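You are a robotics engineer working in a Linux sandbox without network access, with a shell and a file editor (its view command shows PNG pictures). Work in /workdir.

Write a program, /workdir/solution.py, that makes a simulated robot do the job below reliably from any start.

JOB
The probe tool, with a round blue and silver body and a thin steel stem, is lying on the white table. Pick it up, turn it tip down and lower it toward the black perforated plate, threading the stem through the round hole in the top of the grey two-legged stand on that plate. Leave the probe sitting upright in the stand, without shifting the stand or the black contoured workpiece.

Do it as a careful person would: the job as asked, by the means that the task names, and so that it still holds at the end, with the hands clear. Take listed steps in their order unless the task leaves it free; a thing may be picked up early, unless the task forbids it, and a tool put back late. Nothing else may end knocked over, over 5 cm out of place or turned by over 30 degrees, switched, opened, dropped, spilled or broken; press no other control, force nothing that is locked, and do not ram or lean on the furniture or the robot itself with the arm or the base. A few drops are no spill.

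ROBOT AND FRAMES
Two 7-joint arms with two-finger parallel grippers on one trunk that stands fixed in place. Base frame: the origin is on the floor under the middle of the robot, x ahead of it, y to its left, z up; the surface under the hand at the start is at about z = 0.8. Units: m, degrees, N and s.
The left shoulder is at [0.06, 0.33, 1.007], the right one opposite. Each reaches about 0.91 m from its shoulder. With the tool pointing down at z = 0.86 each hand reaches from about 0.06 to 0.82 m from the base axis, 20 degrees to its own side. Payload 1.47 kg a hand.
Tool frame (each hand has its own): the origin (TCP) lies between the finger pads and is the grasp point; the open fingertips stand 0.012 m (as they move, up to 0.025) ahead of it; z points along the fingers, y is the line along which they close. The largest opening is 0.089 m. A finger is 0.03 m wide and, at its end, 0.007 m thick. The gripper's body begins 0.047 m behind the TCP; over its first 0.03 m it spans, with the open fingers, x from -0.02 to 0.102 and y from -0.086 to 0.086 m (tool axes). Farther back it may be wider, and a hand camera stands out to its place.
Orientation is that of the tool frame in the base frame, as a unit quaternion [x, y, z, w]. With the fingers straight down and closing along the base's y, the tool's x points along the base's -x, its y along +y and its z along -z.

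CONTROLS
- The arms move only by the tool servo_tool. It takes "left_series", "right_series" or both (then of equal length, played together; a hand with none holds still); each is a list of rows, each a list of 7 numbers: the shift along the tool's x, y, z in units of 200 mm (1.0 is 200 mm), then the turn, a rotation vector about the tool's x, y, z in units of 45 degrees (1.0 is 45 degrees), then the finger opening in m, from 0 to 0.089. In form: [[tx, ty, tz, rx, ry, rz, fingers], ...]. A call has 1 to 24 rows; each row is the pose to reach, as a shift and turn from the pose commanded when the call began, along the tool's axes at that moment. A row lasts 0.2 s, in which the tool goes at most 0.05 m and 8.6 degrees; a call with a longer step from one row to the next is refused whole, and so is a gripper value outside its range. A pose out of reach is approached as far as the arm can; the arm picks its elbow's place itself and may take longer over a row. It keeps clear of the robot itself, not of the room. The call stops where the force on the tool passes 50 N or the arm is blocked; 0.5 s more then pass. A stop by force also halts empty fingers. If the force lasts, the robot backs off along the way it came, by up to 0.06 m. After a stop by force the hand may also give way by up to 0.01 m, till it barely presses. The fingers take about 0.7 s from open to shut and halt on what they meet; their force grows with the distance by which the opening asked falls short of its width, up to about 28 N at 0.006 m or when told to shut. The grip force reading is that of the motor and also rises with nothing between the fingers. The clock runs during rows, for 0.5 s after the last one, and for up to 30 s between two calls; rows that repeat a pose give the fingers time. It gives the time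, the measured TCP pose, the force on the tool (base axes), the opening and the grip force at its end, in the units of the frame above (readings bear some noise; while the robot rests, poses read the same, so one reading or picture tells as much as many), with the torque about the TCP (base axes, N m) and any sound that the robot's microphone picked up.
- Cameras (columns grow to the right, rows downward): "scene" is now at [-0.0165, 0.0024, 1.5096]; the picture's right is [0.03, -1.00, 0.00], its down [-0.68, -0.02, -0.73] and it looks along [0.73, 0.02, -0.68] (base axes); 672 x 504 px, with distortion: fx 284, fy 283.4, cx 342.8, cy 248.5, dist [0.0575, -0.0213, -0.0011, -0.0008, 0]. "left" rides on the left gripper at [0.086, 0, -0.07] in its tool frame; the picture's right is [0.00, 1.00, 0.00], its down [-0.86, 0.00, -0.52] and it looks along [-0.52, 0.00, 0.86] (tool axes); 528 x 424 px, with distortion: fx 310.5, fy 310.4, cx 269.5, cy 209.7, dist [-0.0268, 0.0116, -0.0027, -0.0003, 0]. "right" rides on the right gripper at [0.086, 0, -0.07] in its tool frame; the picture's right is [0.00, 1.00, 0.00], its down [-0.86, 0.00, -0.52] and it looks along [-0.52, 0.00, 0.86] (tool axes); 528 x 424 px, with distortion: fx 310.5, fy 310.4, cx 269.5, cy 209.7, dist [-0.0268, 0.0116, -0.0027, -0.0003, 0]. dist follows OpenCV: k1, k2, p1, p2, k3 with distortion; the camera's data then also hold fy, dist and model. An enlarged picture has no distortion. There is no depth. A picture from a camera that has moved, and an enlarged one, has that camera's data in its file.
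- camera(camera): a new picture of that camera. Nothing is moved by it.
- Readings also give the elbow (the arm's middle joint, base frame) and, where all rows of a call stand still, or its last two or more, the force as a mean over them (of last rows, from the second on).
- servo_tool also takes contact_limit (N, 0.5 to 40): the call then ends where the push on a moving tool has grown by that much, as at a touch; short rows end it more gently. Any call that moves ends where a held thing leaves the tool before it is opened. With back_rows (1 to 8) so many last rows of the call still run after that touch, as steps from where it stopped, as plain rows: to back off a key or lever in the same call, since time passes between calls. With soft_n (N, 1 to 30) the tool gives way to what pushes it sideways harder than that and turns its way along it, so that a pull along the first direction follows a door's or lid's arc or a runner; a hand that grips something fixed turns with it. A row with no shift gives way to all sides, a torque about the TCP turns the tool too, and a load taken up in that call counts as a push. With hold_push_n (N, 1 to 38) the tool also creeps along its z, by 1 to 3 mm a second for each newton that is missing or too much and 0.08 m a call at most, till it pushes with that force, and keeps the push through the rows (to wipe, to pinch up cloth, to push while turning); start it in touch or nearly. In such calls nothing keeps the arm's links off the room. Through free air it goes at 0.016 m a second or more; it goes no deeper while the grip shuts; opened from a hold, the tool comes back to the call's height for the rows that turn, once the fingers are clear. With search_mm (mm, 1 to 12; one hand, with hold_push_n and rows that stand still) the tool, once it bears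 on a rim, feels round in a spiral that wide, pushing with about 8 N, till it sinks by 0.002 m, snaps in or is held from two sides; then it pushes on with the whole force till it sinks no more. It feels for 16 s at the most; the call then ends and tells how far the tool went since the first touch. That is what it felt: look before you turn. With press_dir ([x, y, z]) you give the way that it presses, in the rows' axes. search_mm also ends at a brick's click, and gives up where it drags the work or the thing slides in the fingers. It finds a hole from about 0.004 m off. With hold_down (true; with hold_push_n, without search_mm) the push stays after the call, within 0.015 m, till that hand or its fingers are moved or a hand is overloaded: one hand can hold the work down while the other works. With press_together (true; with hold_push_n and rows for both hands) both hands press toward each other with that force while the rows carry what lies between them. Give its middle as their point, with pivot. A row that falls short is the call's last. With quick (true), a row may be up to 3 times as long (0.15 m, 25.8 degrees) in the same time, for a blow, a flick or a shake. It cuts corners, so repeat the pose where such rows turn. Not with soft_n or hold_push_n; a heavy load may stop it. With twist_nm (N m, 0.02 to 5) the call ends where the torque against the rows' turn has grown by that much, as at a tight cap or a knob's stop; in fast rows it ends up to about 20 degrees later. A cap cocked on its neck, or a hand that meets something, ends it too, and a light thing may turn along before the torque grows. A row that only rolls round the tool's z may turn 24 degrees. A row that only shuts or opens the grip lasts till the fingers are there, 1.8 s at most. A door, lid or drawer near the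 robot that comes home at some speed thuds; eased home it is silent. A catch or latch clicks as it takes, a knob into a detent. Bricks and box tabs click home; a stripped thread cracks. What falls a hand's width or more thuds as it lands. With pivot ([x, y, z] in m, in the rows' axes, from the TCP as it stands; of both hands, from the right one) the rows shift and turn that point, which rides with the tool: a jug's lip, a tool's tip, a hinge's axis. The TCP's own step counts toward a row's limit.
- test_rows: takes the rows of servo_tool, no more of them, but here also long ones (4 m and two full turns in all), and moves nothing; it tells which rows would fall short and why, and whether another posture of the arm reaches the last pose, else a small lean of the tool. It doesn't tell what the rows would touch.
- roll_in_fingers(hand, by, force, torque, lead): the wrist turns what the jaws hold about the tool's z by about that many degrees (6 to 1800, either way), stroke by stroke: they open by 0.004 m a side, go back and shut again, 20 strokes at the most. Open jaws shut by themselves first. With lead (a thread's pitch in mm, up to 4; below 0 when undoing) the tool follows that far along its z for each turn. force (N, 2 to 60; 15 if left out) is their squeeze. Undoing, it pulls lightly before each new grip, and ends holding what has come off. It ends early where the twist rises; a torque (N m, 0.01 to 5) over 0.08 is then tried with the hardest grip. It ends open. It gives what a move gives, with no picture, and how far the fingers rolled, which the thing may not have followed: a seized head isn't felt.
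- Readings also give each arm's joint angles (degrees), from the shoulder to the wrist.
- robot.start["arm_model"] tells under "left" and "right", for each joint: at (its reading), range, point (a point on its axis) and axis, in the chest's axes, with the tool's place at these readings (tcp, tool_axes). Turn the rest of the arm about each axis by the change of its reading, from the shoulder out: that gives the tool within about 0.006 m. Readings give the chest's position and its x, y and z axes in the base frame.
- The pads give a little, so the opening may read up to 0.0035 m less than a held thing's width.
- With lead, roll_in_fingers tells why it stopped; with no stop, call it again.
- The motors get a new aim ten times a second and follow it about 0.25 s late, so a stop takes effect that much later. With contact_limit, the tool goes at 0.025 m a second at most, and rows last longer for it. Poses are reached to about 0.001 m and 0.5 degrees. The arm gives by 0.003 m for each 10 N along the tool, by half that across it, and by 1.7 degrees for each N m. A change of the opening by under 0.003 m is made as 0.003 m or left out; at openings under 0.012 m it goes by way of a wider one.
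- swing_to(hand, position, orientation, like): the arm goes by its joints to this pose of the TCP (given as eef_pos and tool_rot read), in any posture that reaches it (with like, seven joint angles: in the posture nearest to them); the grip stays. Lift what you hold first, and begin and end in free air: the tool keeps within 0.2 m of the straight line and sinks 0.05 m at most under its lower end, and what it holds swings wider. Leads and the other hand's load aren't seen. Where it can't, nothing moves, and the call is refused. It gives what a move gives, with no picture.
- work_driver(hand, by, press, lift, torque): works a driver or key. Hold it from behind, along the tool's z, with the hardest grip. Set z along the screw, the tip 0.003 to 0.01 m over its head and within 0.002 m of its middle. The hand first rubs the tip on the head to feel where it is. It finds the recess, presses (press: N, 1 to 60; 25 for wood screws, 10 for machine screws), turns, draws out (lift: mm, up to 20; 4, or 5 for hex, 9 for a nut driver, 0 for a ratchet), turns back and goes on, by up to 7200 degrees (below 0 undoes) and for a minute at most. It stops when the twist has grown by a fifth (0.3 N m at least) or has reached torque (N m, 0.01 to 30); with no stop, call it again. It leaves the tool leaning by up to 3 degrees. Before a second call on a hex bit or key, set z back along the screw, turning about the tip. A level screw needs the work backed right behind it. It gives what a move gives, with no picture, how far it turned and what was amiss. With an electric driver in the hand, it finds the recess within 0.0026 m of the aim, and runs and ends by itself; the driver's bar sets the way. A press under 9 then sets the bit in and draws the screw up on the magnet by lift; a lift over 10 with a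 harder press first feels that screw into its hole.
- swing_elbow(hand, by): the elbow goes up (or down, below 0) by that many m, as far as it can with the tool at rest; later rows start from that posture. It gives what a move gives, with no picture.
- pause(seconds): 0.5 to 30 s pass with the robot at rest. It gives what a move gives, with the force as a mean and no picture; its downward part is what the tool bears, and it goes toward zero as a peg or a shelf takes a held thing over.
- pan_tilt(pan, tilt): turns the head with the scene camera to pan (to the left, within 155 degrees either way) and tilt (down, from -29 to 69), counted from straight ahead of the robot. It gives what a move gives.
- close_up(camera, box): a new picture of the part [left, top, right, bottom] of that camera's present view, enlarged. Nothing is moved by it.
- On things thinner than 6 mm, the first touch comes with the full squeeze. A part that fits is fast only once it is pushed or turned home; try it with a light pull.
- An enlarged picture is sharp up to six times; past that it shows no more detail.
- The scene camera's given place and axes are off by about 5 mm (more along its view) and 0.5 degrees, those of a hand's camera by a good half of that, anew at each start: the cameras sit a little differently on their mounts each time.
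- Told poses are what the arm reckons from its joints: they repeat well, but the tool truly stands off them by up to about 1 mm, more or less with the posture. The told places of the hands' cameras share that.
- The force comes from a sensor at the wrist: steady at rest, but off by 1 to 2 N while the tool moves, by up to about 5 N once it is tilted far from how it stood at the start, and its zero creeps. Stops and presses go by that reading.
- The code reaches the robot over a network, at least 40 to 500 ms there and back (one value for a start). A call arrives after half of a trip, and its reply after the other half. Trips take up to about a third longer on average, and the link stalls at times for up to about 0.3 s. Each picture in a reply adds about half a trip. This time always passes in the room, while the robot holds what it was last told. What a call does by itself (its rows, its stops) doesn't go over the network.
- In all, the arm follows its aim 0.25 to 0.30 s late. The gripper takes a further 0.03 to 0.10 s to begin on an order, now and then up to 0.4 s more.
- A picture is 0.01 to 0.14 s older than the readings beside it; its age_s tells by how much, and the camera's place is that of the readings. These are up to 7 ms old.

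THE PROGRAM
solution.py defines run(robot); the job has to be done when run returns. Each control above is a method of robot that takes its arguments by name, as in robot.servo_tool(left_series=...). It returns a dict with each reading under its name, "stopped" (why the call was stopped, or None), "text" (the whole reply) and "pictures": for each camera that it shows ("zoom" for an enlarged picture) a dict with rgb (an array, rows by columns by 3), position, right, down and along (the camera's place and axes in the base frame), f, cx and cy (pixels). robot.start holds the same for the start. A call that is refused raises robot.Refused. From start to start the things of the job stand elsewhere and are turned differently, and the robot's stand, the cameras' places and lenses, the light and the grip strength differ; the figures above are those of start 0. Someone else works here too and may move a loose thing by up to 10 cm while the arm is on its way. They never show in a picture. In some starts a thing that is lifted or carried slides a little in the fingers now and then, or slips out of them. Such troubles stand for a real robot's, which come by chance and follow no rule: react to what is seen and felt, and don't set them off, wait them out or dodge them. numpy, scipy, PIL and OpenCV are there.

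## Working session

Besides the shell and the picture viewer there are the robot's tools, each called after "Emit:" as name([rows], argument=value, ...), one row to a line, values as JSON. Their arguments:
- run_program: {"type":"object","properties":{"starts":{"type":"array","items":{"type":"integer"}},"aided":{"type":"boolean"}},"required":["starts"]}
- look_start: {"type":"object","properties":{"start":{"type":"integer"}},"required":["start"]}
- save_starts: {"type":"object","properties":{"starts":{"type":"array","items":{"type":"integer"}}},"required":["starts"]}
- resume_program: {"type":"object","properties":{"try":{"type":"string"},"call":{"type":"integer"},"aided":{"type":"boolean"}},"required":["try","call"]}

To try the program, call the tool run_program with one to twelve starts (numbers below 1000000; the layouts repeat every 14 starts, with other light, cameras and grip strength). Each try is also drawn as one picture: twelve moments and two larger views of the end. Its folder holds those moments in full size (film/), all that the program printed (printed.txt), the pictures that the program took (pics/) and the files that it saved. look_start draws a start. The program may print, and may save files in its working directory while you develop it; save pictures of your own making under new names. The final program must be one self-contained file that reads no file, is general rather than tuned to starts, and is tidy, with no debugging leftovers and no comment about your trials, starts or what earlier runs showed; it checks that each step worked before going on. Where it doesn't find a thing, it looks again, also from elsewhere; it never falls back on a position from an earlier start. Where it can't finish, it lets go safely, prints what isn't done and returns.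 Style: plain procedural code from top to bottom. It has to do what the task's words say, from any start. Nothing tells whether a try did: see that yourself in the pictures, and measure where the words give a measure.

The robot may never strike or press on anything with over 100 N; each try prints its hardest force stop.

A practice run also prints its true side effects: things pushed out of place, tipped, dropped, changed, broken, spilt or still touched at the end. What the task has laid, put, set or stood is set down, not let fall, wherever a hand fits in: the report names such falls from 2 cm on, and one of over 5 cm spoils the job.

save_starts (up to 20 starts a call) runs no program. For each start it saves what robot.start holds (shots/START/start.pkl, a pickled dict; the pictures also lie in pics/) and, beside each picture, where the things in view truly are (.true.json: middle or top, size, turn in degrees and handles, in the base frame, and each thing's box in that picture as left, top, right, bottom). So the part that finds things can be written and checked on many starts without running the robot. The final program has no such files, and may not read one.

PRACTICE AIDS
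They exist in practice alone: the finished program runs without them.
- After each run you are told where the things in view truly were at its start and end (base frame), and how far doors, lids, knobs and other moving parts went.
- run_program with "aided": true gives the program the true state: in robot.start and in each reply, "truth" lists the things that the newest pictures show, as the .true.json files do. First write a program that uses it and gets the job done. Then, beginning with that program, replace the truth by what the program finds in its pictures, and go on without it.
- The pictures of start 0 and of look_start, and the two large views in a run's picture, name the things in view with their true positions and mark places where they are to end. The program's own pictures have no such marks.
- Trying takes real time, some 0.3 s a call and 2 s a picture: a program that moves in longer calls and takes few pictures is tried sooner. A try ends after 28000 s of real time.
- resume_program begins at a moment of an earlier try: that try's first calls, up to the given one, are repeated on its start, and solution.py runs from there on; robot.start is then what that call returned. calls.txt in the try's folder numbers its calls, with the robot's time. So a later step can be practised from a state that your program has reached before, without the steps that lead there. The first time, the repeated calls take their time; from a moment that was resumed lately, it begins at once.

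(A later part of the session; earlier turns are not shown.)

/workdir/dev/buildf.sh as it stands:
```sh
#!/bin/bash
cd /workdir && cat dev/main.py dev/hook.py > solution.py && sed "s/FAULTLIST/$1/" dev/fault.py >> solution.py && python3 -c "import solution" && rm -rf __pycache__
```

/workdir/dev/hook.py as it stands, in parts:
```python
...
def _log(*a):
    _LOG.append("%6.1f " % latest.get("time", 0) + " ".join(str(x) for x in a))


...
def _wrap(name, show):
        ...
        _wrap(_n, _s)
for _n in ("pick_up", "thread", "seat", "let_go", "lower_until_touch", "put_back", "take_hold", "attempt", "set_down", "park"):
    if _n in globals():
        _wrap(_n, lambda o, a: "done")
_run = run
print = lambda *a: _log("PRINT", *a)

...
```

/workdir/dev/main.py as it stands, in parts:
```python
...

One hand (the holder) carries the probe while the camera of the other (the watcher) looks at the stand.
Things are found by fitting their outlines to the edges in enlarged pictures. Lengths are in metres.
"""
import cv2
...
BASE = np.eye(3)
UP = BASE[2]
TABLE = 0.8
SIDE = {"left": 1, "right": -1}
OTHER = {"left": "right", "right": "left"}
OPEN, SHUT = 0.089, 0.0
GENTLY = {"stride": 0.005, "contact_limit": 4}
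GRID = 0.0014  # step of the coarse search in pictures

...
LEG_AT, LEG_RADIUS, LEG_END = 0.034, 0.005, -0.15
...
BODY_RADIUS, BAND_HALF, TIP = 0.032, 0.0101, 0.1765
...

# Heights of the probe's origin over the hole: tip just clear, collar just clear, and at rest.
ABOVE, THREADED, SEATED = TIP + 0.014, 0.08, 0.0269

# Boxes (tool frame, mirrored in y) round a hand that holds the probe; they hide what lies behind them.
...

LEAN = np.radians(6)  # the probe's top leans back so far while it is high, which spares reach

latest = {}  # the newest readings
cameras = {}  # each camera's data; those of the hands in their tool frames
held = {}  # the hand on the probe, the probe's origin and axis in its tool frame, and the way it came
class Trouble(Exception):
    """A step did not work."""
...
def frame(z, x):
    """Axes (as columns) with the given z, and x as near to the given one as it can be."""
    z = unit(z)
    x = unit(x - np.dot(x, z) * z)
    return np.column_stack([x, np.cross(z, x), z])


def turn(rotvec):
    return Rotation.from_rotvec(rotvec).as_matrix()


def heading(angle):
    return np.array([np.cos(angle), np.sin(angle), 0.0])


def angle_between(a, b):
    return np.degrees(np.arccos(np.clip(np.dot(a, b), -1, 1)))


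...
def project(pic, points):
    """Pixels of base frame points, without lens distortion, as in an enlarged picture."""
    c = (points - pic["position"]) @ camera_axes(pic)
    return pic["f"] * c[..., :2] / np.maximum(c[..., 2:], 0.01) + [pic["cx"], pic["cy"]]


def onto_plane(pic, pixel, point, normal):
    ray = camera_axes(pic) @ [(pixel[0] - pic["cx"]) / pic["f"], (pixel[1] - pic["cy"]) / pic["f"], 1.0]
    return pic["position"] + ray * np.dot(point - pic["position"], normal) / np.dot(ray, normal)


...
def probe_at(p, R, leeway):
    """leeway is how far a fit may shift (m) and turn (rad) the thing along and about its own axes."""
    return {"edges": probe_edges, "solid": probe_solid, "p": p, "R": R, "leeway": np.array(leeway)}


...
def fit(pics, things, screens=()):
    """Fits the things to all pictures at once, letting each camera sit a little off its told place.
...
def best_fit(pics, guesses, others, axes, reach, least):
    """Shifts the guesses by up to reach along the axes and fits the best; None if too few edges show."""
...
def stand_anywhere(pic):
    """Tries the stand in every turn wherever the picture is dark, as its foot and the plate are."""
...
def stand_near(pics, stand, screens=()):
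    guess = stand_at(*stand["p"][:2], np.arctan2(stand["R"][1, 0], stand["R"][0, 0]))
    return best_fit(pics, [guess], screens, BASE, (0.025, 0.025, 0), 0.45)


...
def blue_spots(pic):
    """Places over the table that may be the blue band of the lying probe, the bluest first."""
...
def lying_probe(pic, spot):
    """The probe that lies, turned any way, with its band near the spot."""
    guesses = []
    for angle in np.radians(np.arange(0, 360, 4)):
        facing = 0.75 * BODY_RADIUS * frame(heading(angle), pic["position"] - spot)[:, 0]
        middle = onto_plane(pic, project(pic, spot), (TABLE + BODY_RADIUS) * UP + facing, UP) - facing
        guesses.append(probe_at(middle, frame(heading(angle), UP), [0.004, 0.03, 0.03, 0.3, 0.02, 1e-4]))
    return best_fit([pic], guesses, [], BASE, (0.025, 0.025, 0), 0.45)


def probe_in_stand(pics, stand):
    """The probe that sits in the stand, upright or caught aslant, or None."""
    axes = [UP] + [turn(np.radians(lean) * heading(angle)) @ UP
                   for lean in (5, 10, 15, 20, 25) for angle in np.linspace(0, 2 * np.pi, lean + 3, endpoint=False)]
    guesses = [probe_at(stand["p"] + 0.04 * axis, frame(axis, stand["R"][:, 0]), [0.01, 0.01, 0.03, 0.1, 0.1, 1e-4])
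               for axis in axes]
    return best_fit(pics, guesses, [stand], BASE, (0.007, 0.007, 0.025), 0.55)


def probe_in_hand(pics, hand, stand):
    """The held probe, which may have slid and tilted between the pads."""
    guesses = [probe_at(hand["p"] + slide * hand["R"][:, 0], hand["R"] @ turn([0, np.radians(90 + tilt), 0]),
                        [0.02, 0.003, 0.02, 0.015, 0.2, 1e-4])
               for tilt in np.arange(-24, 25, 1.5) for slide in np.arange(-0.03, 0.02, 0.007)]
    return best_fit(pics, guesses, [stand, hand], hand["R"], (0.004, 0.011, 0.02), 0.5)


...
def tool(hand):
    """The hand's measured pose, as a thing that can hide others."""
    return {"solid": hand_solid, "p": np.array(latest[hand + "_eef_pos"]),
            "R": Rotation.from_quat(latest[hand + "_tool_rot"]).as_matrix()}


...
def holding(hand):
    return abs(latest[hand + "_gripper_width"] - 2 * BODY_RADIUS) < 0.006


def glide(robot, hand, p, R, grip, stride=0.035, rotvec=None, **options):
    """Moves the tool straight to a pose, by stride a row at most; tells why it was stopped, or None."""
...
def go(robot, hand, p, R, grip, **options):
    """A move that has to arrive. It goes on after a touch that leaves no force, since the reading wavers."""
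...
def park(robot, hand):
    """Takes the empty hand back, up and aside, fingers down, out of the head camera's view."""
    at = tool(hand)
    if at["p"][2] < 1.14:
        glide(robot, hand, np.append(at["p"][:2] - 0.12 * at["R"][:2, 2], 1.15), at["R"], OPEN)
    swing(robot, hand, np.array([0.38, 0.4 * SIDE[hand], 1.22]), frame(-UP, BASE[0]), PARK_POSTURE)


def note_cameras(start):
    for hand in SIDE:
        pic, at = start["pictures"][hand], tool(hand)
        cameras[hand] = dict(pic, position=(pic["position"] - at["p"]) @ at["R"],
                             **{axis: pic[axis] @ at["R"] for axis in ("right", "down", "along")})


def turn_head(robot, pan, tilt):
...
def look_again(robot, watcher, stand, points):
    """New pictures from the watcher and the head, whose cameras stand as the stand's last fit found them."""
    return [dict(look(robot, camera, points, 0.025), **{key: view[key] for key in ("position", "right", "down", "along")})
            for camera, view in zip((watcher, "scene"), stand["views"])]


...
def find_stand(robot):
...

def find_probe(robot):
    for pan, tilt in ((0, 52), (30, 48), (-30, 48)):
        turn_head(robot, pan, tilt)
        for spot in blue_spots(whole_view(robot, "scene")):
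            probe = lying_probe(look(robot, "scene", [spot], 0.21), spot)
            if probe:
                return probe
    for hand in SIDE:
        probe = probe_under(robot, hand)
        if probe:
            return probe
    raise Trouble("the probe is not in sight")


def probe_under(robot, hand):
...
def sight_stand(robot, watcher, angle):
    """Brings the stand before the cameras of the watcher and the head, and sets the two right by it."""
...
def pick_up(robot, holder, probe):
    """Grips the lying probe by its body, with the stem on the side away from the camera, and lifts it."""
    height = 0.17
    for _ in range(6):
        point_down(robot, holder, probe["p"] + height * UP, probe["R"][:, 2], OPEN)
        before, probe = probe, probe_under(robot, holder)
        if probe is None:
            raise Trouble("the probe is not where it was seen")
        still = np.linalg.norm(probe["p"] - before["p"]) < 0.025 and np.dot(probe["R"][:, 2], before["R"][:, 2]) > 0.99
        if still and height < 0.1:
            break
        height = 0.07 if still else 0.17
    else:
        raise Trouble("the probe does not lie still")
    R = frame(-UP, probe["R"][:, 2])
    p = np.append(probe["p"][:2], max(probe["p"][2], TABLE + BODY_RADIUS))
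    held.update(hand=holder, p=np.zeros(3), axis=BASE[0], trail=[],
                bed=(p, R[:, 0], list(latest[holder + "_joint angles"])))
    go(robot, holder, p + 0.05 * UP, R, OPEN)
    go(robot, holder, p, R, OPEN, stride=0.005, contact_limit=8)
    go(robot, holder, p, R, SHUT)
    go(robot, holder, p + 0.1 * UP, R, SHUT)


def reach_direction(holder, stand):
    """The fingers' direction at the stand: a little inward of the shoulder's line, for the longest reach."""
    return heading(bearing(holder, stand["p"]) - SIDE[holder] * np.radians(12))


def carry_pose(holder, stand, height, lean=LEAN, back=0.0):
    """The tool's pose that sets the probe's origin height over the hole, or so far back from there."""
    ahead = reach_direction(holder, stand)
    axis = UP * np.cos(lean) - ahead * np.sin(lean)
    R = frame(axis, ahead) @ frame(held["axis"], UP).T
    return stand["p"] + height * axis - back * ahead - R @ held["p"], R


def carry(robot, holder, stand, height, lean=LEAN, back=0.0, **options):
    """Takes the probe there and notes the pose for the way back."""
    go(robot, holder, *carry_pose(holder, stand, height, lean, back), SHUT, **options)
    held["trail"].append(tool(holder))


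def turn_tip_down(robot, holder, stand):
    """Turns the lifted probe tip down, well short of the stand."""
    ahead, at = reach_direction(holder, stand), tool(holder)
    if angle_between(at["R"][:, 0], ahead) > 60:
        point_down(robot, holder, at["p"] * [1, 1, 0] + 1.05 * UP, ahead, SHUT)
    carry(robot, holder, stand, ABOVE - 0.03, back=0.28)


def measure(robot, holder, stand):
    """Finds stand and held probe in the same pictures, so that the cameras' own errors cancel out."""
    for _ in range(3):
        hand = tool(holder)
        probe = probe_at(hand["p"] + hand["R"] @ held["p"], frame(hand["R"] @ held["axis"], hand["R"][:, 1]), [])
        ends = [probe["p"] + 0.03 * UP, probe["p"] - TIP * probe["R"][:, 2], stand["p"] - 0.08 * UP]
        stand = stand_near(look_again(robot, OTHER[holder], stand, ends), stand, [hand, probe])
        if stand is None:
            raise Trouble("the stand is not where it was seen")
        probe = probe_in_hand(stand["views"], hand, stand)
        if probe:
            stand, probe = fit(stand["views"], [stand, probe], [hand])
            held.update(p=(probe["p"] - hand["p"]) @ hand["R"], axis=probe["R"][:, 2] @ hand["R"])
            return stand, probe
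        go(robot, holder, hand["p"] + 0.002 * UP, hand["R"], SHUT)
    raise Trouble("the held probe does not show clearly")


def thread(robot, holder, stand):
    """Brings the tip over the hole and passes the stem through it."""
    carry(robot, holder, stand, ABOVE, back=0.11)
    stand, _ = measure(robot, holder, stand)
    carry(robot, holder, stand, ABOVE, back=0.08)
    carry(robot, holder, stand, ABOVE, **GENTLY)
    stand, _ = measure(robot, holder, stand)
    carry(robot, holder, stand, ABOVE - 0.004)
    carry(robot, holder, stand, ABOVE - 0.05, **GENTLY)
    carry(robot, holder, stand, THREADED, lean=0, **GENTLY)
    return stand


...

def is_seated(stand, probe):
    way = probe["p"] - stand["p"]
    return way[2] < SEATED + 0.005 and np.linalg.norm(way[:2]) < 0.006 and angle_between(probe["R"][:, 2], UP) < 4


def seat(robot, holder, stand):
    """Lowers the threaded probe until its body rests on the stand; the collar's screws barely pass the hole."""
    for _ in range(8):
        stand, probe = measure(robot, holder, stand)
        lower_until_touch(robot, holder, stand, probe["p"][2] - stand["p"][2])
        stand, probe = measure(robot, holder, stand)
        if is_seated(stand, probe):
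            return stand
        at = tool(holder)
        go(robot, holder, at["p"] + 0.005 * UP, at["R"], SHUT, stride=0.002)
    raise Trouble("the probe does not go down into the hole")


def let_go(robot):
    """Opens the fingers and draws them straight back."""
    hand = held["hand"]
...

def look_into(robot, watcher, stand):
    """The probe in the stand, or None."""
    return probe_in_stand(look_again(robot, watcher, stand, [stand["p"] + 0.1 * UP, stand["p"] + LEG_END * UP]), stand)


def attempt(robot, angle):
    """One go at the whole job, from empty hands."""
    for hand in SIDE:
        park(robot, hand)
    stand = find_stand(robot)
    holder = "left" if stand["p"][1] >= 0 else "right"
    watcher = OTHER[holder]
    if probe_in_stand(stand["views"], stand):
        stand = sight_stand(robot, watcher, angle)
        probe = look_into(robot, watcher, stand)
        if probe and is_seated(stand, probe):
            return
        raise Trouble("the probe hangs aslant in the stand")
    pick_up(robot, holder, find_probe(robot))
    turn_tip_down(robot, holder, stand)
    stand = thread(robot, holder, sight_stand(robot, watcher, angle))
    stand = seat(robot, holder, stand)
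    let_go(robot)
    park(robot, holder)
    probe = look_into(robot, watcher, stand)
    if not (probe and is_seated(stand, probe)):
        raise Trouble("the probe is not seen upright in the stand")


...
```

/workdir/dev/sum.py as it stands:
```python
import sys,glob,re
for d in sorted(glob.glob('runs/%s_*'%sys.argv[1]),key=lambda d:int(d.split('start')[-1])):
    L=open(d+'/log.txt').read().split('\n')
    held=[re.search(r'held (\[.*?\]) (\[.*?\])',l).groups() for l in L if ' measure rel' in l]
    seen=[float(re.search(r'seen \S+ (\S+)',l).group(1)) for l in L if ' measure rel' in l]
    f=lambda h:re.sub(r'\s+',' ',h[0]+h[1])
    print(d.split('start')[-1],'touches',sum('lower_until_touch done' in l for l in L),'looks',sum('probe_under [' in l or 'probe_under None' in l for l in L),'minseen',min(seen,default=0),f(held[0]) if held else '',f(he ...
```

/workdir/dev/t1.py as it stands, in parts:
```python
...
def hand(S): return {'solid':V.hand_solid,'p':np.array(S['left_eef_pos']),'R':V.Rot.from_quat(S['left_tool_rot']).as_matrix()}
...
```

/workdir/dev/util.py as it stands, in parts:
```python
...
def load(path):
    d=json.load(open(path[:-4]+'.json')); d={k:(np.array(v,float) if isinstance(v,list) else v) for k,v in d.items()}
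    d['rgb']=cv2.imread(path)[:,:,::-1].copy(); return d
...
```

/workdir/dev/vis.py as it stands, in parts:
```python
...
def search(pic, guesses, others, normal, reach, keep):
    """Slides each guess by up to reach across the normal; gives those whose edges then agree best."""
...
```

```bash
cd /workdir; export OMP_NUM_THREADS=1 OPENBLAS_NUM_THREADS=1; cat > dev/b_lying.py <<'E'
import sys,pickle,glob,time,numpy as np
sys.path.insert(0,'dev'); import main as m
from main import *
np.set_printoptions(precision=2,suppress=True,linewidth=200)
P=[]
for d in sorted(glob.glob('runs/01[2378]_*')):
    D=pickle.load(open(d+'/data.pkl','rb'))
    k=[i for i,(t,p,S) in enumerate(D) if 'probe_under' in t]
    P.append((d,D[k[1]][1]))
def lying(pic,spot,rises,zl,again):
    guesses=[]
    for rise in rises:
      for angle in np.radians(np.arange(0, 360, 4)):
        facing = 0.75 * BODY_RADIUS * frame(heading(angle), pic["position"] - spot)[:, 0]
        middle = onto_plane(pic, project(pic, spot), (TABLE + BODY_RADIUS+rise) * UP + facing, UP) - facing
        guesses.append(probe_at(middle, frame(heading(angle), UP), [zl, 0.03, 0.03, 0.3, 0.02, 1e-4]))
    o=best_fit([pic], guesses, [], BASE, (0.025, 0.025, 0), 0.)
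    if again: o=fit([pic],[o])[0]
    return o
for name,a in dict(now=([0],0.004,0),again=([0],0.004,1),rises=([-0.006,0,0.006],0.004,0),both=([-0.006,0,0.006],0.004,1)).items():
  for dz in (0,-0.004,0.004) if name!='both' else (0,):
    r=[];t0=time.time()
    for d,p in P:
        p=dict(p,position=p['position']+[0,0,dz])
        o=lying(p,blue_spots(p)[0],*a); r.append([o['seen'],(o['p'][0]-0.466)*1000,(o['p'][2]-0.832)*1000])
    r=np.array(r); print(name,dz,'seen',np.sort(r[:,0])[:6],'x sd/max',r[:,1].mean().round(2),r[:,1].std().round(2),np.abs(r[:,1]).max().round(1),'z',r[:,2].mean().round(2),r[:,2].std().round(2),r[:,2].min().round(1),r[:,2].max().round(1),'t',round((time.time()-t0)/len(P),2),flush=True)
E
python3 dev/b_lying.py
```

```text
now 0 seen [0.45 0.46 0.46 0.57 0.58 0.59] x sd/max -0.26 2.21 5.9 z -0.34 2.58 -6.6 4.9 t 0.33
now -0.004 seen [0.56 0.57 0.62 0.62 0.64 0.65] x sd/max -0.0 2.29 5.9 z -3.3 2.81 -9.4 4.0 t 0.33
now 0.004 seen [0.4  0.41 0.46 0.47 0.48 0.48] x sd/max -1.23 2.09 6.2 z 2.16 2.13 -3.5 6.5 t 0.3
again 0 seen [0.48 0.57 0.58 0.63 0.63 0.66] x sd/max -0.05 2.32 5.9 z -0.27 3.41 -8.0 8.4 t 0.35
again -0.004 seen [0.56 0.58 0.62 0.63 0.65 0.66] x sd/max 0.03 2.33 5.9 z -4.0 3.47 -11.8 5.0 t 0.34
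again 0.004 seen [0.47 0.48 0.51 0.51 0.55 0.57] x sd/max -0.29 2.39 5.9 z 3.25 3.22 -4.2 11.5 t 0.35
rises 0 seen [0.57 0.58 0.63 0.64 0.65 0.67] x sd/max 0.04 2.31 5.9 z 0.4 3.34 -7.9 8.6 t 0.49
rises -0.004 seen [0.57 0.6  0.62 0.64 0.65 0.68] x sd/max 0.04 2.32 5.9 z -3.21 3.62 -11.0 5.4 t 0.49
rises 0.004 seen [0.51 0.52 0.56 0.59 0.6  0.63] x sd/max -0.09 2.24 5.9 z 3.83 3.2 -4.1 10.4 t 0.48
both 0 seen [0.57 0.58 0.63 0.63 0.66 0.67] x sd/max 0.03 2.33 5.9 z -0.06 3.57 -8.3 9.1 t 0.56
```

```bash
cd /workdir; export OMP_NUM_THREADS=1 OPENBLAS_NUM_THREADS=1; sed -e '/^for name,a/,$d' dev/b_lying.py > /tmp/b.py; cat >> /tmp/b.py <<'E'
for dz in (0,0.004,-0.004):
    r=[];t0=time.time()
    for d,p in P:
        p=dict(p,position=p['position']+[0,0,dz])
        o=lying(p,blue_spots(p)[0],[-0.01,-0.005,0,0.005,0.01],0.004,0)
        q=onto_plane(p,project(p,o['p']),0.832*UP,UP)
        r.append([o['seen'],(o['p'][0]-0.466)*1000,(o['p'][2]-0.832)*1000,(q[0]-0.466)*1000])
    r=np.array(r); print(dz,np.sort(r[:,0])[:6],r[:,1:].mean(0),r[:,1:].std(0),np.corrcoef(r[:,1],r[:,2])[0,1],(time.time()-t0)/len(P))
E
python3 /tmp/b.py
```

```text
0 [0.57 0.58 0.63 0.64 0.66 0.68] [ 0.03  0.07 -0.02] [2.32 3.67 2.27] 0.512195854625178 0.6783366528424349
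0.004 [0.57 0.59 0.62 0.65 0.65 0.68] [ 0.02  3.92 -2.41] [2.32 3.58 2.2 ] 0.5290752562878531 0.683513955636458
-0.004 [0.57 0.58 0.63 0.64 0.65 0.68] [ 0.04 -3.78  2.37] [2.31 3.56 2.22] 0.5181512702590734 0.6773323254151777
```

```bash
cd /workdir; cat > dev/slides.py <<'E'
import sys,glob,re,numpy as np
np.set_printoptions(precision=1,suppress=True,linewidth=200)
n=0
for d in sorted(sum([glob.glob('runs/%s_*'%a) for a in sys.argv[1:]],[])):
    L=open(d+'/log.txt').read().split('\n')
    H=[np.array([float(x) for x in ' '.join(re.search(r'held \[(.*?)\] \[(.*?)\]',l).groups()).split()]) for l in L if ' measure rel' in l]
    n+=1
    for k in range(1,len(H)):
        dd=H[k]-H[k-1]
        if np.linalg.norm(dd[[0,2]])>3.5 or abs(dd[4])>2.5: print(d[5:],k,dd[[0,2,4]])
print(n)
E
python3 dev/slides.py 012 013 017 018
```

```text
012_start31 1 [-5.6 -0.6 -0.8]
013_start43 2 [ 0.8 -1.5  5.5]
013_start47 1 [-4.  -3.3  0.2]
017_start52 2 [-3.8 -0.7 -0.2]
017_start54 2 [-3.   0.7 -3. ]
017_start54 3 [-4.1 -0.4 -1.3]
017_start59 2 [ 0.5 -5.5  2.6]
017_start61 1 [ -3.1 -15.1   0.3]
018_start66743 2 [-8.6 -0.5 -1.4]
018_start81234 1 [-6.1  0.1 -0.3]
44
```

```bash
cd /workdir; cp dev/main.py dev/main_v2.py; python3 - <<'E'
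s=open('dev/main.py').read()
def rep(old,new):
    global s
    assert s.count(old)==1,(s.count(old),old)
    s=s.replace(old,new)

rep('''One hand (the holder) carries the probe while the camera of the other (the watcher) looks at the stand.
Things are found by fitting their outlines to the edges in enlarged pictures. Lengths are in metres.
''','''One hand (the holder) carries the probe, while the head and the camera of the other hand (the watcher) look
at the stand. Things are found by fitting their outlines to the edges in enlarged pictures. Lengths are in m.
''')
rep('''GENTLY = {"stride": 0.005, "contact_limit": 4}
''','')
rep('''# Heights of the probe's origin over the hole: tip just clear, collar just clear, and at rest.
ABOVE, THREADED, SEATED = TIP + 0.014, 0.08, 0.0269
''','''# Heights of the probe's origin over the hole: tip just clear, tip through, collar just clear, and at rest.
ABOVE, ENTERED, THREADED, SEATED = TIP + 0.018, 0.14, 0.08, 0.0269
LEAN = np.radians(6)  # the probe's top leans back so far while it is high, which spares reach
''')
rep('''LEAN = np.radians(6)  # the probe's top leans back so far while it is high, which spares reach

latest''','''latest''')
rep('''    """The probe that lies, turned any way, with its band near the spot."""
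    guesses = []
    for angle in np.radians(np.arange(0, 360, 4)):
        facing = 0.75 * BODY_RADIUS * frame(heading(angle), pic["position"] - spot)[:, 0]
        middle = onto_plane(pic, project(pic, spot), (TABLE + BODY_RADIUS) * UP + facing, UP) - facing
        guesses.append(probe_at(middle, frame(heading(angle), UP), [0.004, 0.03, 0.03, 0.3, 0.02, 1e-4]))
''','''    """The probe that lies, turned any way, with its band near the spot; the camera's height may be off."""
    guesses = []
    for angle in np.radians(np.arange(0, 360, 4)):
        facing = 0.75 * BODY_RADIUS * frame(heading(angle), pic["position"] - spot)[:, 0]
        for height in TABLE + BODY_RADIUS + np.linspace(-0.01, 0.01, 5):
            middle = onto_plane(pic, project(pic, spot), height * UP + facing, UP) - facing
            guesses.append(probe_at(middle, frame(heading(angle), UP), [0.004, 0.03, 0.03, 0.3, 0.02, 1e-4]))
''')
rep('''    axes = [UP] + [turn(np.radians(lean) * heading(angle)) @ UP
                   for lean in (5, 10, 15, 20, 25) for angle in np.linspace(0, 2 * np.pi, lean + 3, endpoint=False)]
    guesses = [probe_at(stand["p"] + 0.04 * axis, frame(axis, stand["R"][:, 0]), [0.01, 0.01, 0.03, 0.1, 0.1, 1e-4])
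               for axis in axes]
    return best_fit(pics, guesses, [stand], BASE, (0.007, 0.007, 0.025), 0.55)
''','''    axes = [turn(np.radians(lean) * heading(angle)) @ UP
            for lean in range(0, 41, 5) for angle in np.linspace(0, 2 * np.pi, lean + 1, endpoint=False)]
    guesses = [probe_at(stand["p"] + 0.05 * axis, frame(axis, stand["R"][:, 0]), [0.01, 0.01, 0.03, 0.1, 0.1, 1e-4])
               for axis in axes]
    return best_fit(pics, guesses, [stand], BASE, (0.014, 0.014, 0.03), 0.55)
''')
rep('''    p = np.append(probe["p"][:2], max(probe["p"][2], TABLE + BODY_RADIUS))
''','''    p = np.append(probe["p"][:2], TABLE + BODY_RADIUS)
''')
rep('''def carry_pose(holder, stand, height, lean=LEAN, back=0.0):
    """The tool's pose that sets the probe's origin height over the hole, or so far back from there."""
    ahead = reach_direction(holder, stand)
''','''def carry_pose(holder, stand, height, back=0.0):
    """The tool's pose that sets the probe's origin height over the hole, or so far back from there."""
    ahead, lean = reach_direction(holder, stand), np.interp(height, [THREADED + 0.015, ENTERED], [0, LEAN])
''')
rep('''def carry(robot, holder, stand, height, lean=LEAN, back=0.0, **options):
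    """Takes the probe there and notes the pose for the way back."""
    go(robot, holder, *carry_pose(holder, stand, height, lean, back), SHUT, **options)
    held["trail"].append(tool(holder))
''','''def carry(robot, holder, stand, height, back=0.0, **options):
    """Takes the probe there and notes the place for the way back."""
    go(robot, holder, *carry_pose(holder, stand, height, back), SHUT, **options)
    held["trail"].append((stand, height, back))
''')
a=s.index('def thread('); b=s.index('def is_seated(')
s=s[:a]+'''def bring_over(robot, holder, stand):
    """Brings the tip over the hole, with a stop short of the stand to see how the probe is held."""
    carry(robot, holder, stand, ABOVE, back=0.11)
    stand, _ = measure(robot, holder, stand)
    carry(robot, holder, stand, ABOVE, back=0.08)
    carry(robot, holder, stand, ABOVE, stride=0.005, contact_limit=4)
    return stand


def centre(robot, holder, stand):
    """Looks, and sets the probe in line with the hole; gives the stand and the probe's height over it."""
    stand, probe = measure(robot, holder, stand)
    height = np.linalg.norm(probe["p"] - stand["p"])
    carry(robot, holder, stand, height, stride=0.003)
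    return stand, height


def lower(robot, holder, stand, heights, stride, limit):
    """Goes down to one height after another; tells whether a touch of limit (N) ended that early."""
    free = latest[holder + "_contact_force"][2]
    for height in heights:
        stopped = glide(robot, holder, *carry_pose(holder, stand, height), SHUT, stride, contact_limit=limit)
        if not holding(holder):
            raise Trouble("the probe is not in the fingers")
        if stopped or latest[holder + "_contact_force"][2] > free + 4:
            return True
    return False


def back_off(robot, holder, by):
    at = tool(holder)
    go(robot, holder, at["p"] + by * UP, at["R"], SHUT, stride=0.002)


def thread(robot, holder, stand):
    """Passes the stem through the hole. After a touch it aims anew, since the probe may have slid."""
    for _ in range(5):
        stand, height = centre(robot, holder, stand)
        if not lower(robot, holder, stand, [min(height, ENTERED), THREADED], 0.005, 4):
            return stand
        back_off(robot, holder, 0.008)
    raise Trouble("the stem does not go through the hole")


'''+s[b:]
a=s.index('    for _ in range(8):\n        stand, probe = measure'); b=s.index('    raise Trouble("the probe does not go down')
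s=s[:a]+'''    for _ in range(8):
        stand, height = centre(robot, holder, stand)
        lower(robot, holder, stand, np.arange(height - 0.006, SEATED - 0.009, -0.006), 0.0016, 5)
        stand, probe = measure(robot, holder, stand)
        if is_seated(stand, probe):
            return stand
        back_off(robot, holder, 0.005)
'''+s[b:]
rep('''        go(robot, holder, hand["p"] + 0.002 * UP, hand["R"], SHUT)
''','''        back_off(robot, holder, 0.002)
''')
# back_off before measure
a=s.index('def back_off('); b=s.index('def thread(')
blk=s[a:b]; s=s[:a]+s[b:]
rep('def turn_tip_down(',blk+'def turn_tip_down(')
rep('''    at = tool(holder)
    if held["trail"]:
        at["p"][2] = max(at["p"][2], held["trail"][-1]["p"][2])
        for pose in [at, *held["trail"][::-1]]:
            if glide(robot, holder, pose["p"] + 0.012 * UP, pose["R"], SHUT, stride=0.005, contact_limit=8):
                raise Trouble("the probe does not come away from the stand")
''','''    for stand, height, back in held["trail"][::-1]:
        go(robot, holder, *carry_pose(holder, stand, height + 0.01, back), SHUT, stride=0.005, contact_limit=6)
''')
rep('''    stand = thread(robot, holder, sight_stand(robot, watcher, angle))
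''','''    stand = sight_stand(robot, watcher, angle)
    stand = bring_over(robot, holder, stand)
    stand = thread(robot, holder, stand)
''')
open('dev/main.py','w').write(s)
h=open('dev/hook.py').read()
h=h.replace('"thread", "seat", "let_go", "lower_until_touch"','"bring_over", "thread", "seat", "let_go", "back_off"')
h=h.replace('_run = run\n','_wrap("lower", lambda o, a: "touched" if o else "free")\n_run = run\n')
open('dev/hook.py','w').write(h)
t=open('dev/sum.py').read().replace("'lower_until_touch done' in l","'lower touched' in l"); open('dev/sum.py','w').write(t)
E
cat > dev/fault.py <<'E'


# ==== fault injection (practice only)
_FAULTS = FAULTLIST
_fault = {"todo": None}


def _drop(robot, hand):
    robot.servo_tool(**{hand + "_series": [[0, 0, 0, 0, 0, 0, 0.075]] * 4})
    latest.update(robot.servo_tool(**{hand + "_series": [[0, 0, 0, 0, 0, 0, 0.0]] * 4}))
    raise Trouble("the probe is not in the fingers")


def _maybe(robot, where):
    f = _fault["todo"]
    if f and f[1] == where:
        _fault["todo"] = None
        _log("FAULT", f)
        if f[0] == "drop":
            _drop(robot, held["hand"])
        if f[0] == "slide":
            held["p"] = held["p"] + np.array(f[2])
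            at = tool(held["hand"])
            glide(robot, held["hand"], at["p"] - at["R"] @ np.array(f[2]), at["R"], SHUT)
            return
        raise Trouble("injected")


_carry, _pick, _lower, _run2 = carry, pick_up, lower, run


def carry(robot, *a, **k):
    _carry(robot, *a, **k)
    _maybe(robot, len(held["trail"]))


def pick_up(robot, *a):
    _pick(robot, *a)
    _maybe(robot, 0)


def lower(robot, holder, stand, heights, *a):
    if len(heights) == 2 and heights[1] == THREADED:
        if _lower(robot, holder, stand, heights[:1], *a):
            return True
        _maybe(robot, "entered")
        return _lower(robot, holder, stand, heights[1:], *a)
    out = _lower(robot, holder, stand, heights, *a)
    _maybe(robot, "touch")
    return out


def run(robot):
    key = int(round(abs(robot.start["left_eef_pos"][0] + robot.start["right_eef_pos"][2]) * 1e4))
    _fault["todo"] = _FAULTS[key % len(_FAULTS)]
    _run2(robot)
E
export OMP_NUM_THREADS=1 OPENBLAS_NUM_THREADS=1; cat > /tmp/t.py <<'E'
import sys,pickle,glob,time,numpy as np
sys.path.insert(0,'dev'); import main as m
np.set_printoptions(precision=1,suppress=True,linewidth=200)
bf=m.best_fit
def show(o,st): return None if o is None else (round(o['seen'],2),(o['p']-st['p'])*1000,round(m.angle_between(o['R'][:,2],m.UP),1))
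for d,k in (('016_start40',10),('016_start47',None),('016_start34',None)):
    D=pickle.load(open('runs/'+d+'/data.pkl','rb'))
    p=[p for t,p,S in D if 'find_stand' in t][-1]
    st=m.stand_anywhere(p); t0=time.time(); print(d,show(m.probe_in_stand(st['views'],st),st),time.time()-t0)
m.best_fit=lambda *a:bf(*a[:5],0)
r=[];r2=[]
for d in sorted(glob.glob('runs/01[78]_*')):
    D=pickle.load(open(d+'/data.pkl','rb'))
    st=m.stand_anywhere(D[0][1]); r.append(m.probe_in_stand(st['views'],st)['seen'])
    pics=[p for t,p,S in D if 'look_into' in t]
    f=[m.stand_near([p],st) for p in pics]
    views=[dict(x['views'][0],position=x['views'][0]['position']+f[0]['p']-x['p']) for x in f]
    s2=m.fit(views,f[:1])[0]; o=m.probe_in_stand(s2['views'],s2); r2.append((o['seen'],m.is_seated(s2,o)))
print(np.sort(r)*100); print(np.sort([a for a,b in r2])*100,all(b for a,b in r2))
E
python3 /tmp/t.py
```

```text
016_start40 (np.float64(0.6), array([ 26.3, -30.1,  44.2]), np.float64(41.4)) 0.8401792049407959
016_start47 None 0.8282420635223389
016_start34 None 0.8168177604675293
[23.  23.6 23.7 27.  27.9 28.  28.8 29.  29.1 29.9 32.2 33.8 33.9 35.6 36.9 38.  38.2 39.2 40.1 40.5 40.7 41.6 43.1 45.7]
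[76.5 80.  80.5 81.7 81.9 82.8 82.9 83.  83.6 83.9 83.9 84.5 84.7 85.  85.1 86.2 86.3 86.4 86.4 86.5 86.9 87.4 88.2 88.6] True
```

```bash
cd /workdir; python3 - <<'E'
s=open('dev/main.py').read()
def rep(old,new):
    global s
    assert s.count(old)==1,(s.count(old),old)
    s=s.replace(old,new)
a=s.index('def probe_in_stand('); b=s.index('def probe_in_hand(')
s=s[:a]+'''def probe_in_stand(pics, stand):
    """The probe that stands about upright in the stand, or None."""
    guess = probe_at(stand["p"] + 0.04 * UP, stand["R"], [0.01, 0.01, 0.03, 0.1, 0.1, 1e-4])
    return best_fit(pics, [guess], [stand], BASE, (0.007, 0.007, 0.025), 0.55)


'''+s[b:]
rep('''def find_probe(robot):
''','''def find_probe(robot):
    """The probe lying on the table, or None if neither the head nor the hands see it."""
''')
rep('''    for hand in SIDE:
        probe = probe_under(robot, hand)
        if probe:
            return probe
    raise Trouble("the probe is not in sight")
''','''    return probe_under(robot, "left") or probe_under(robot, "right")
''')
a=s.index('def look_into('); b=s.index('def run(')
s=s[:a]+'''def sits_in_stand(robot, watcher, stand):
    pics = look_again(robot, watcher, stand, [stand["p"] + 0.1 * UP, stand["p"] + LEG_END * UP])
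    probe = probe_in_stand(pics, stand)
    return probe is not None and is_seated(stand, probe)


def attempt(robot, angle):
    """One go at the whole job, from empty hands, with the watcher looking from that angle."""
    for hand in SIDE:
        park(robot, hand)
    stand = find_stand(robot)
    holder = "left" if stand["p"][1] >= 0 else "right"
    watcher = OTHER[holder]
    probe = find_probe(robot)
    if probe is None:
        if sits_in_stand(robot, watcher, sight_stand(robot, watcher, angle)):
            return
        raise Trouble("the probe is seen neither lying on the table nor upright in the stand")
    pick_up(robot, holder, probe)
    turn_tip_down(robot, holder, stand)
    stand = sight_stand(robot, watcher, angle)
    stand = bring_over(robot, holder, stand)
    stand = thread(robot, holder, stand)
    stand = seat(robot, holder, stand)
    let_go(robot)
    park(robot, holder)
    if not sits_in_stand(robot, watcher, stand):
        raise Trouble("the probe is not seen upright in the stand")


'''+s[b:]
open('dev/main.py','w').write(s)
E
bash dev/buildf.sh '[("slide",5,[0,0,0.015]),("slide","entered",[0,0,-0.017]),("slide",5,[-0.006,0,-0.013]),("slide","entered",[-0.006,0,0.017]),("stop","touch"),("drop",6)]'; python3 - <<'E'
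import re
for i,l in enumerate(open('/workdir/dev/main.py'),1):
    if len(l)>121: print(i,len(l))
E
```

```text
482 123
```

Emit:
run_program(starts=[28,29,30,31,32,33,34,35,36,37,40,41], aided=true)

```text
start 28: the program ran to its end; ended at 127 s after 73 calls; force stops 0; side effects: none; picture: runs/019_start28/film.png
truly, at the start (base frame, m): probe tool middle [0.391, -0.1, 0.832], turned -90.0 degrees; probe stand middle [0.813, 0.042, 0.898], turned -148.0 degrees; black contour workpiece middle [0.87, 0.22, 0.836], turned -89.0 degrees; probe power button middle [0.466, -0.1, 0.865], slid to -0.0 (shut 0.0, open 0.002); probe roller middle [0.305, -0.1, 0.832], turned to -0.0 degrees (shut 0.0, open 360.0)
truly, at the end (base frame, m): probe tool middle [0.814, 0.043, 0.931], turned -131.0 degrees; probe stand middle [0.813, 0.042, 0.898], turned -148.0 degrees; black contour workpiece middle [0.87, 0.22, 0.836], turned -89.0 degrees
truly, parts that move: probe power button slides from 0 (shut) to 2 (open) mm: -0 at the start, -0 to -0 on the way, -0 at the end; probe roller turns from 0 (shut) to 360 (open) degrees: -0 at the start, -0.1 to -0 on the way, -0 at the end

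start 29: the program ran to its end; ended at 107 s after 64 calls; force stops 0; side effects: none; picture: runs/019_start29/film.png
truly, at the start (base frame, m): probe tool middle [0.392, 0.0, 0.832], turned -90.0 degrees; probe stand middle [0.878, 0.148, 0.898], turned 24.0 degrees; black contour workpiece middle [0.87, 0.32, 0.836], turned -89.0 degrees; probe power button middle [0.466, 0.0, 0.865], slid to -0.0 (shut 0.0, open 0.002); probe roller middle [0.305, 0.0, 0.832], turned to -0.0 degrees (shut 0.0, open 360.0)
truly, at the end (base frame, m): probe tool middle [0.877, 0.148, 0.931], turned -114.0 degrees; probe stand middle [0.878, 0.148, 0.898], turned 24.0 degrees; black contour workpiece middle [0.87, 0.32, 0.836], turned -89.0 degrees
truly, parts that move: probe power button slides from 0 (shut) to 2 (open) mm: -0 at the start, -0 to -0 on the way, -0 at the end; probe roller turns from 0 (shut) to 360 (open) degrees: -0 at the start, -1 to 0.4 on the way, -0.6 at the end

start 30: the program ran to its end; ended at 97 s after 60 calls; force stops 0; side effects: none; picture: runs/019_start30/film.png
truly, at the start (base frame, m): probe tool middle [0.392, -0.05, 0.832], turned -90.0 degrees; probe stand middle [0.804, 0.081, 0.898], turned 36.0 degrees; black contour workpiece middle [0.87, 0.27, 0.836], turned -89.0 degrees; probe power button middle [0.466, -0.05, 0.865], slid to -0.0 (shut 0.0, open 0.002); probe roller middle [0.305, -0.05, 0.832], turned to -0.0 degrees (shut 0.0, open 360.0)
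truly, at the end (base frame, m): probe tool middle [0.804, 0.082, 0.931], turned -121.0 degrees; probe stand middle [0.804, 0.081, 0.898], turned 36.0 degrees; black contour workpiece middle [0.87, 0.27, 0.836], turned -89.0 degrees
truly, parts that move: probe power button slides from 0 (shut) to 2 (open) mm: -0 at the start, -0 to -0 on the way, -0 at the end; probe roller turns from 0 (shut) to 360 (open) degrees: -0 at the start, -0 to 0.5 on the way, 0.3 at the end

start 31: the program ran to its end; ended at 129 s after 73 calls; force stops 0; side effects: none; picture: runs/019_start31/film.png
truly, at the start (base frame, m): probe tool middle [0.391, -0.05, 0.832], turned -90.0 degrees; probe stand middle [0.852, 0.086, 0.898], turned 78.0 degrees; black contour workpiece middle [0.87, 0.27, 0.836], turned -89.0 degrees; probe power button middle [0.466, -0.05, 0.865], slid to -0.0 (shut 0.0, open 0.002); probe roller middle [0.305, -0.05, 0.832], turned to -0.0 degrees (shut 0.0, open 360.0)
truly, at the end (base frame, m): probe tool middle [0.852, 0.088, 0.931], turned -118.0 degrees; probe stand middle [0.852, 0.086, 0.898], turned 78.0 degrees; black contour workpiece middle [0.87, 0.27, 0.836], turned -89.0 degrees
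truly, parts that move: probe power button slides from 0 (shut) to 2 (open) mm: -0 at the start, -0 to -0 on the way, -0 at the end; probe roller turns from 0 (shut) to 360 (open) degrees: -0 at the start, -0.4 to -0 on the way, -0.4 at the end

start 32: the program ran to its end; ended at 221 s after 123 calls; force stops 0; side effects: probe button was changed; picture: runs/019_start32/film.png
truly, at the start (base frame, m): probe tool middle [0.391, -0.05, 0.832], turned -90.0 degrees; probe stand middle [0.805, 0.072, 0.898], turned -108.0 degrees; black contour workpiece middle [0.87, 0.27, 0.836], turned -89.0 degrees; probe power button middle [0.466, -0.05, 0.865], slid to -0.0 (shut 0.0, open 0.002); probe roller middle [0.305, -0.05, 0.832], turned to -0.0 degrees (shut 0.0, open 360.0)
truly, at the end (base frame, m): probe tool middle [0.805, 0.072, 0.931], turned -34.0 degrees; probe stand middle [0.805, 0.072, 0.898], turned -108.0 degrees; black contour workpiece middle [0.87, 0.27, 0.836], turned -89.0 degrees
truly, parts that move: probe power button slides from 0 (shut) to 2 (open) mm: -0 at the start, -0 to 2 on the way, -0 at the end; probe roller turns from 0 (shut) to 360 (open) degrees: -0 at the start, -7.5 to 0.8 on the way, -2.2 at the end

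start 33: the program ran to its end; ended at 106 s after 73 calls; force stops 0; side effects: none; picture: runs/019_start33/film.png
truly, at the start (base frame, m): probe tool middle [0.392, -0.05, 0.832], turned -90.0 degrees; probe stand middle [0.847, 0.084, 0.898], turned 12.0 degrees; black contour workpiece middle [0.87, 0.27, 0.836], turned -89.0 degrees; probe power button middle [0.466, -0.05, 0.865], slid to -0.0 (shut 0.0, open 0.002); probe roller middle [0.305, -0.05, 0.832], turned to -0.0 degrees (shut 0.0, open 360.0)
truly, at the end (base frame, m): probe tool middle [0.847, 0.084, 0.931], turned -124.0 degrees; probe stand middle [0.847, 0.084, 0.898], turned 12.0 degrees; black contour workpiece middle [0.87, 0.27, 0.836], turned -89.0 degrees
truly, parts that move: probe power button slides from 0 (shut) to 2 (open) mm: -0 at the start, -0 to -0 on the way, -0 at the end; probe roller turns from 0 (shut) to 360 (open) degrees: -0 at the start, -0.2 to 0.3 on the way, -0.2 at the end

start 34: the program ran to its end; ended at 97 s after 59 calls; force stops 0; side effects: none; picture: runs/019_start34/film.png
truly, at the start (base frame, m): probe tool middle [0.392, -0.05, 0.832], turned -90.0 degrees; probe stand middle [0.908, 0.09, 0.898], turned -151.0 degrees; black contour workpiece middle [0.87, 0.27, 0.836], turned -89.0 degrees; probe power button middle [0.466, -0.05, 0.865], slid to -0.0 (shut 0.0, open 0.002); probe roller middle [0.305, -0.05, 0.832], turned to -0.0 degrees (shut 0.0, open 360.0)
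truly, at the end (base frame, m): probe tool middle [0.907, 0.09, 0.931], turned -118.0 degrees; probe stand middle [0.908, 0.09, 0.898], turned -151.0 degrees; black contour workpiece middle [0.87, 0.27, 0.836], turned -89.0 degrees
truly, parts that move: probe power button slides from 0 (shut) to 2 (open) mm: -0 at the start, -0 to -0 on the way, -0 at the end; probe roller turns from 0 (shut) to 360 (open) degrees: -0 at the start, -0 to 0.4 on the way, 0.4 at the end

start 35: the program ran to its end; ended at 97 s after 60 calls; force stops 0; side effects: none; picture: runs/019_start35/film.png
truly, at the start (base frame, m): probe tool middle [0.392, -0.05, 0.832], turned -90.0 degrees; probe stand middle [0.892, 0.083, 0.898], turned -62.0 degrees; black contour workpiece middle [0.87, 0.27, 0.836], turned -89.0 degrees; probe power button middle [0.466, -0.05, 0.865], slid to -0.0 (shut 0.0, open 0.002); probe roller middle [0.305, -0.05, 0.832], turned to -0.0 degrees (shut 0.0, open 360.0)
truly, at the end (base frame, m): probe tool middle [0.892, 0.083, 0.931], turned -119.0 degrees; probe stand middle [0.892, 0.083, 0.898], turned -62.0 degrees; black contour workpiece middle [0.87, 0.27, 0.836], turned -89.0 degrees
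truly, parts that move: probe power button slides from 0 (shut) to 2 (open) mm: -0 at the start, -0 to -0 on the way, -0 at the end; probe roller turns from 0 (shut) to 360 (open) degrees: -0 at the start, -0.1 to -0 on the way, -0.1 at the end

start 36: the program ran to its end; ended at 110 s after 80 calls; force stops 0; side effects: none; picture: runs/019_start36/film.png
truly, at the start (base frame, m): probe tool middle [0.392, 0.0, 0.832], turned -90.0 degrees; probe stand middle [0.883, 0.134, 0.898], turned 28.0 degrees; black contour workpiece middle [0.87, 0.32, 0.836], turned -89.0 degrees; probe power button middle [0.466, 0.0, 0.865], slid to -0.0 (shut 0.0, open 0.002); probe roller middle [0.305, 0.0, 0.832], turned to -0.0 degrees (shut 0.0, open 360.0)
truly, at the end (base frame, m): probe tool middle [0.886, 0.132, 0.931], turned -125.0 degrees; probe stand middle [0.885, 0.131, 0.898], turned 28.0 degrees; black contour workpiece middle [0.87, 0.32, 0.836], turned -89.0 degrees
truly, parts that move: probe power button slides from 0 (shut) to 2 (open) mm: -0 at the start, -0 to -0 on the way, -0 at the end; probe roller turns from 0 (shut) to 360 (open) degrees: -0 at the start, -0.1 to 0.2 on the way, 0.2 at the end

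start 37: the program ran to its end; ended at 116 s after 59 calls; force stops 0; side effects: none; picture: runs/019_start37/film.png
truly, at the start (base frame, m): probe tool middle [0.392, -0.05, 0.832], turned -90.0 degrees; probe stand middle [0.846, 0.074, 0.898], turned 158.0 degrees; black contour workpiece middle [0.87, 0.27, 0.836], turned -89.0 degrees; probe power button middle [0.466, -0.05, 0.865], slid to -0.0 (shut 0.0, open 0.002); probe roller middle [0.305, -0.05, 0.832], turned to -0.0 degrees (shut 0.0, open 360.0)
truly, at the end (base frame, m): probe tool middle [0.845, 0.075, 0.931], turned -120.0 degrees; probe stand middle [0.846, 0.074, 0.898], turned 158.0 degrees; black contour workpiece middle [0.87, 0.27, 0.836], turned -89.0 degrees
truly, parts that move: probe power button slides from 0 (shut) to 2 (open) mm: -0 at the start, -0 to -0 on the way, -0 at the end; probe roller turns from 0 (shut) to 360 (open) degrees: -0 at the start, -0.1 to -0 on the way, -0 at the end

start 40: the program ran to its end; ended at 110 s after 60 calls; force stops 0; side effects: none; picture: runs/019_start40/film.png
truly, at the start (base frame, m): probe tool middle [0.391, -0.05, 0.832], turned -90.0 degrees; probe stand middle [0.912, 0.083, 0.898], turned -174.0 degrees; black contour workpiece middle [0.87, 0.27, 0.836], turned -89.0 degrees
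truly, at the end (base frame, m): probe tool middle [0.912, 0.083, 0.931], turned -119.0 degrees; probe stand middle [0.912, 0.083, 0.898], turned -174.0 degrees; black contour workpiece middle [0.87, 0.27, 0.836], turned -89.0 degrees
truly, parts that move: probe power button slides from 0 (shut) to 2 (open) mm: -0 at the start, -0 to -0 on the way, -0 at the end; probe roller turns from 0 (shut) to 360 (open) degrees: -0 at the start, -0 to 0.6 on the way, 0.6 at the end

start 41: the program ran to its end; ended at 229 s after 120 calls; force stops 0; side effects: none; picture: runs/019_start41/film.png
truly, at the start (base frame, m): probe tool middle [0.391, -0.05, 0.832], turned -90.0 degrees; probe stand middle [0.904, 0.091, 0.898], turned -167.0 degrees; black contour workpiece middle [0.87, 0.27, 0.836], turned -89.0 degrees; probe power button middle [0.466, -0.05, 0.865], slid to -0.0 (shut 0.0, open 0.002); probe roller middle [0.305, -0.05, 0.832], turned to -0.0 degrees (shut 0.0, open 360.0)
truly, at the end (base frame, m): probe tool middle [0.903, 0.091, 0.931], turned -119.0 degrees; probe stand middle [0.903, 0.091, 0.898], turned -167.0 degrees; black contour workpiece middle [0.87, 0.27, 0.836], turned -89.0 degrees
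truly, parts that move: probe power button slides from 0 (shut) to 2 (open) mm: -0 at the start, -0 to -0 on the way, -0 at the end; probe roller turns from 0 (shut) to 360 (open) degrees: -0 at the start, -0 to 1.1 on the way, 1 at the end
```

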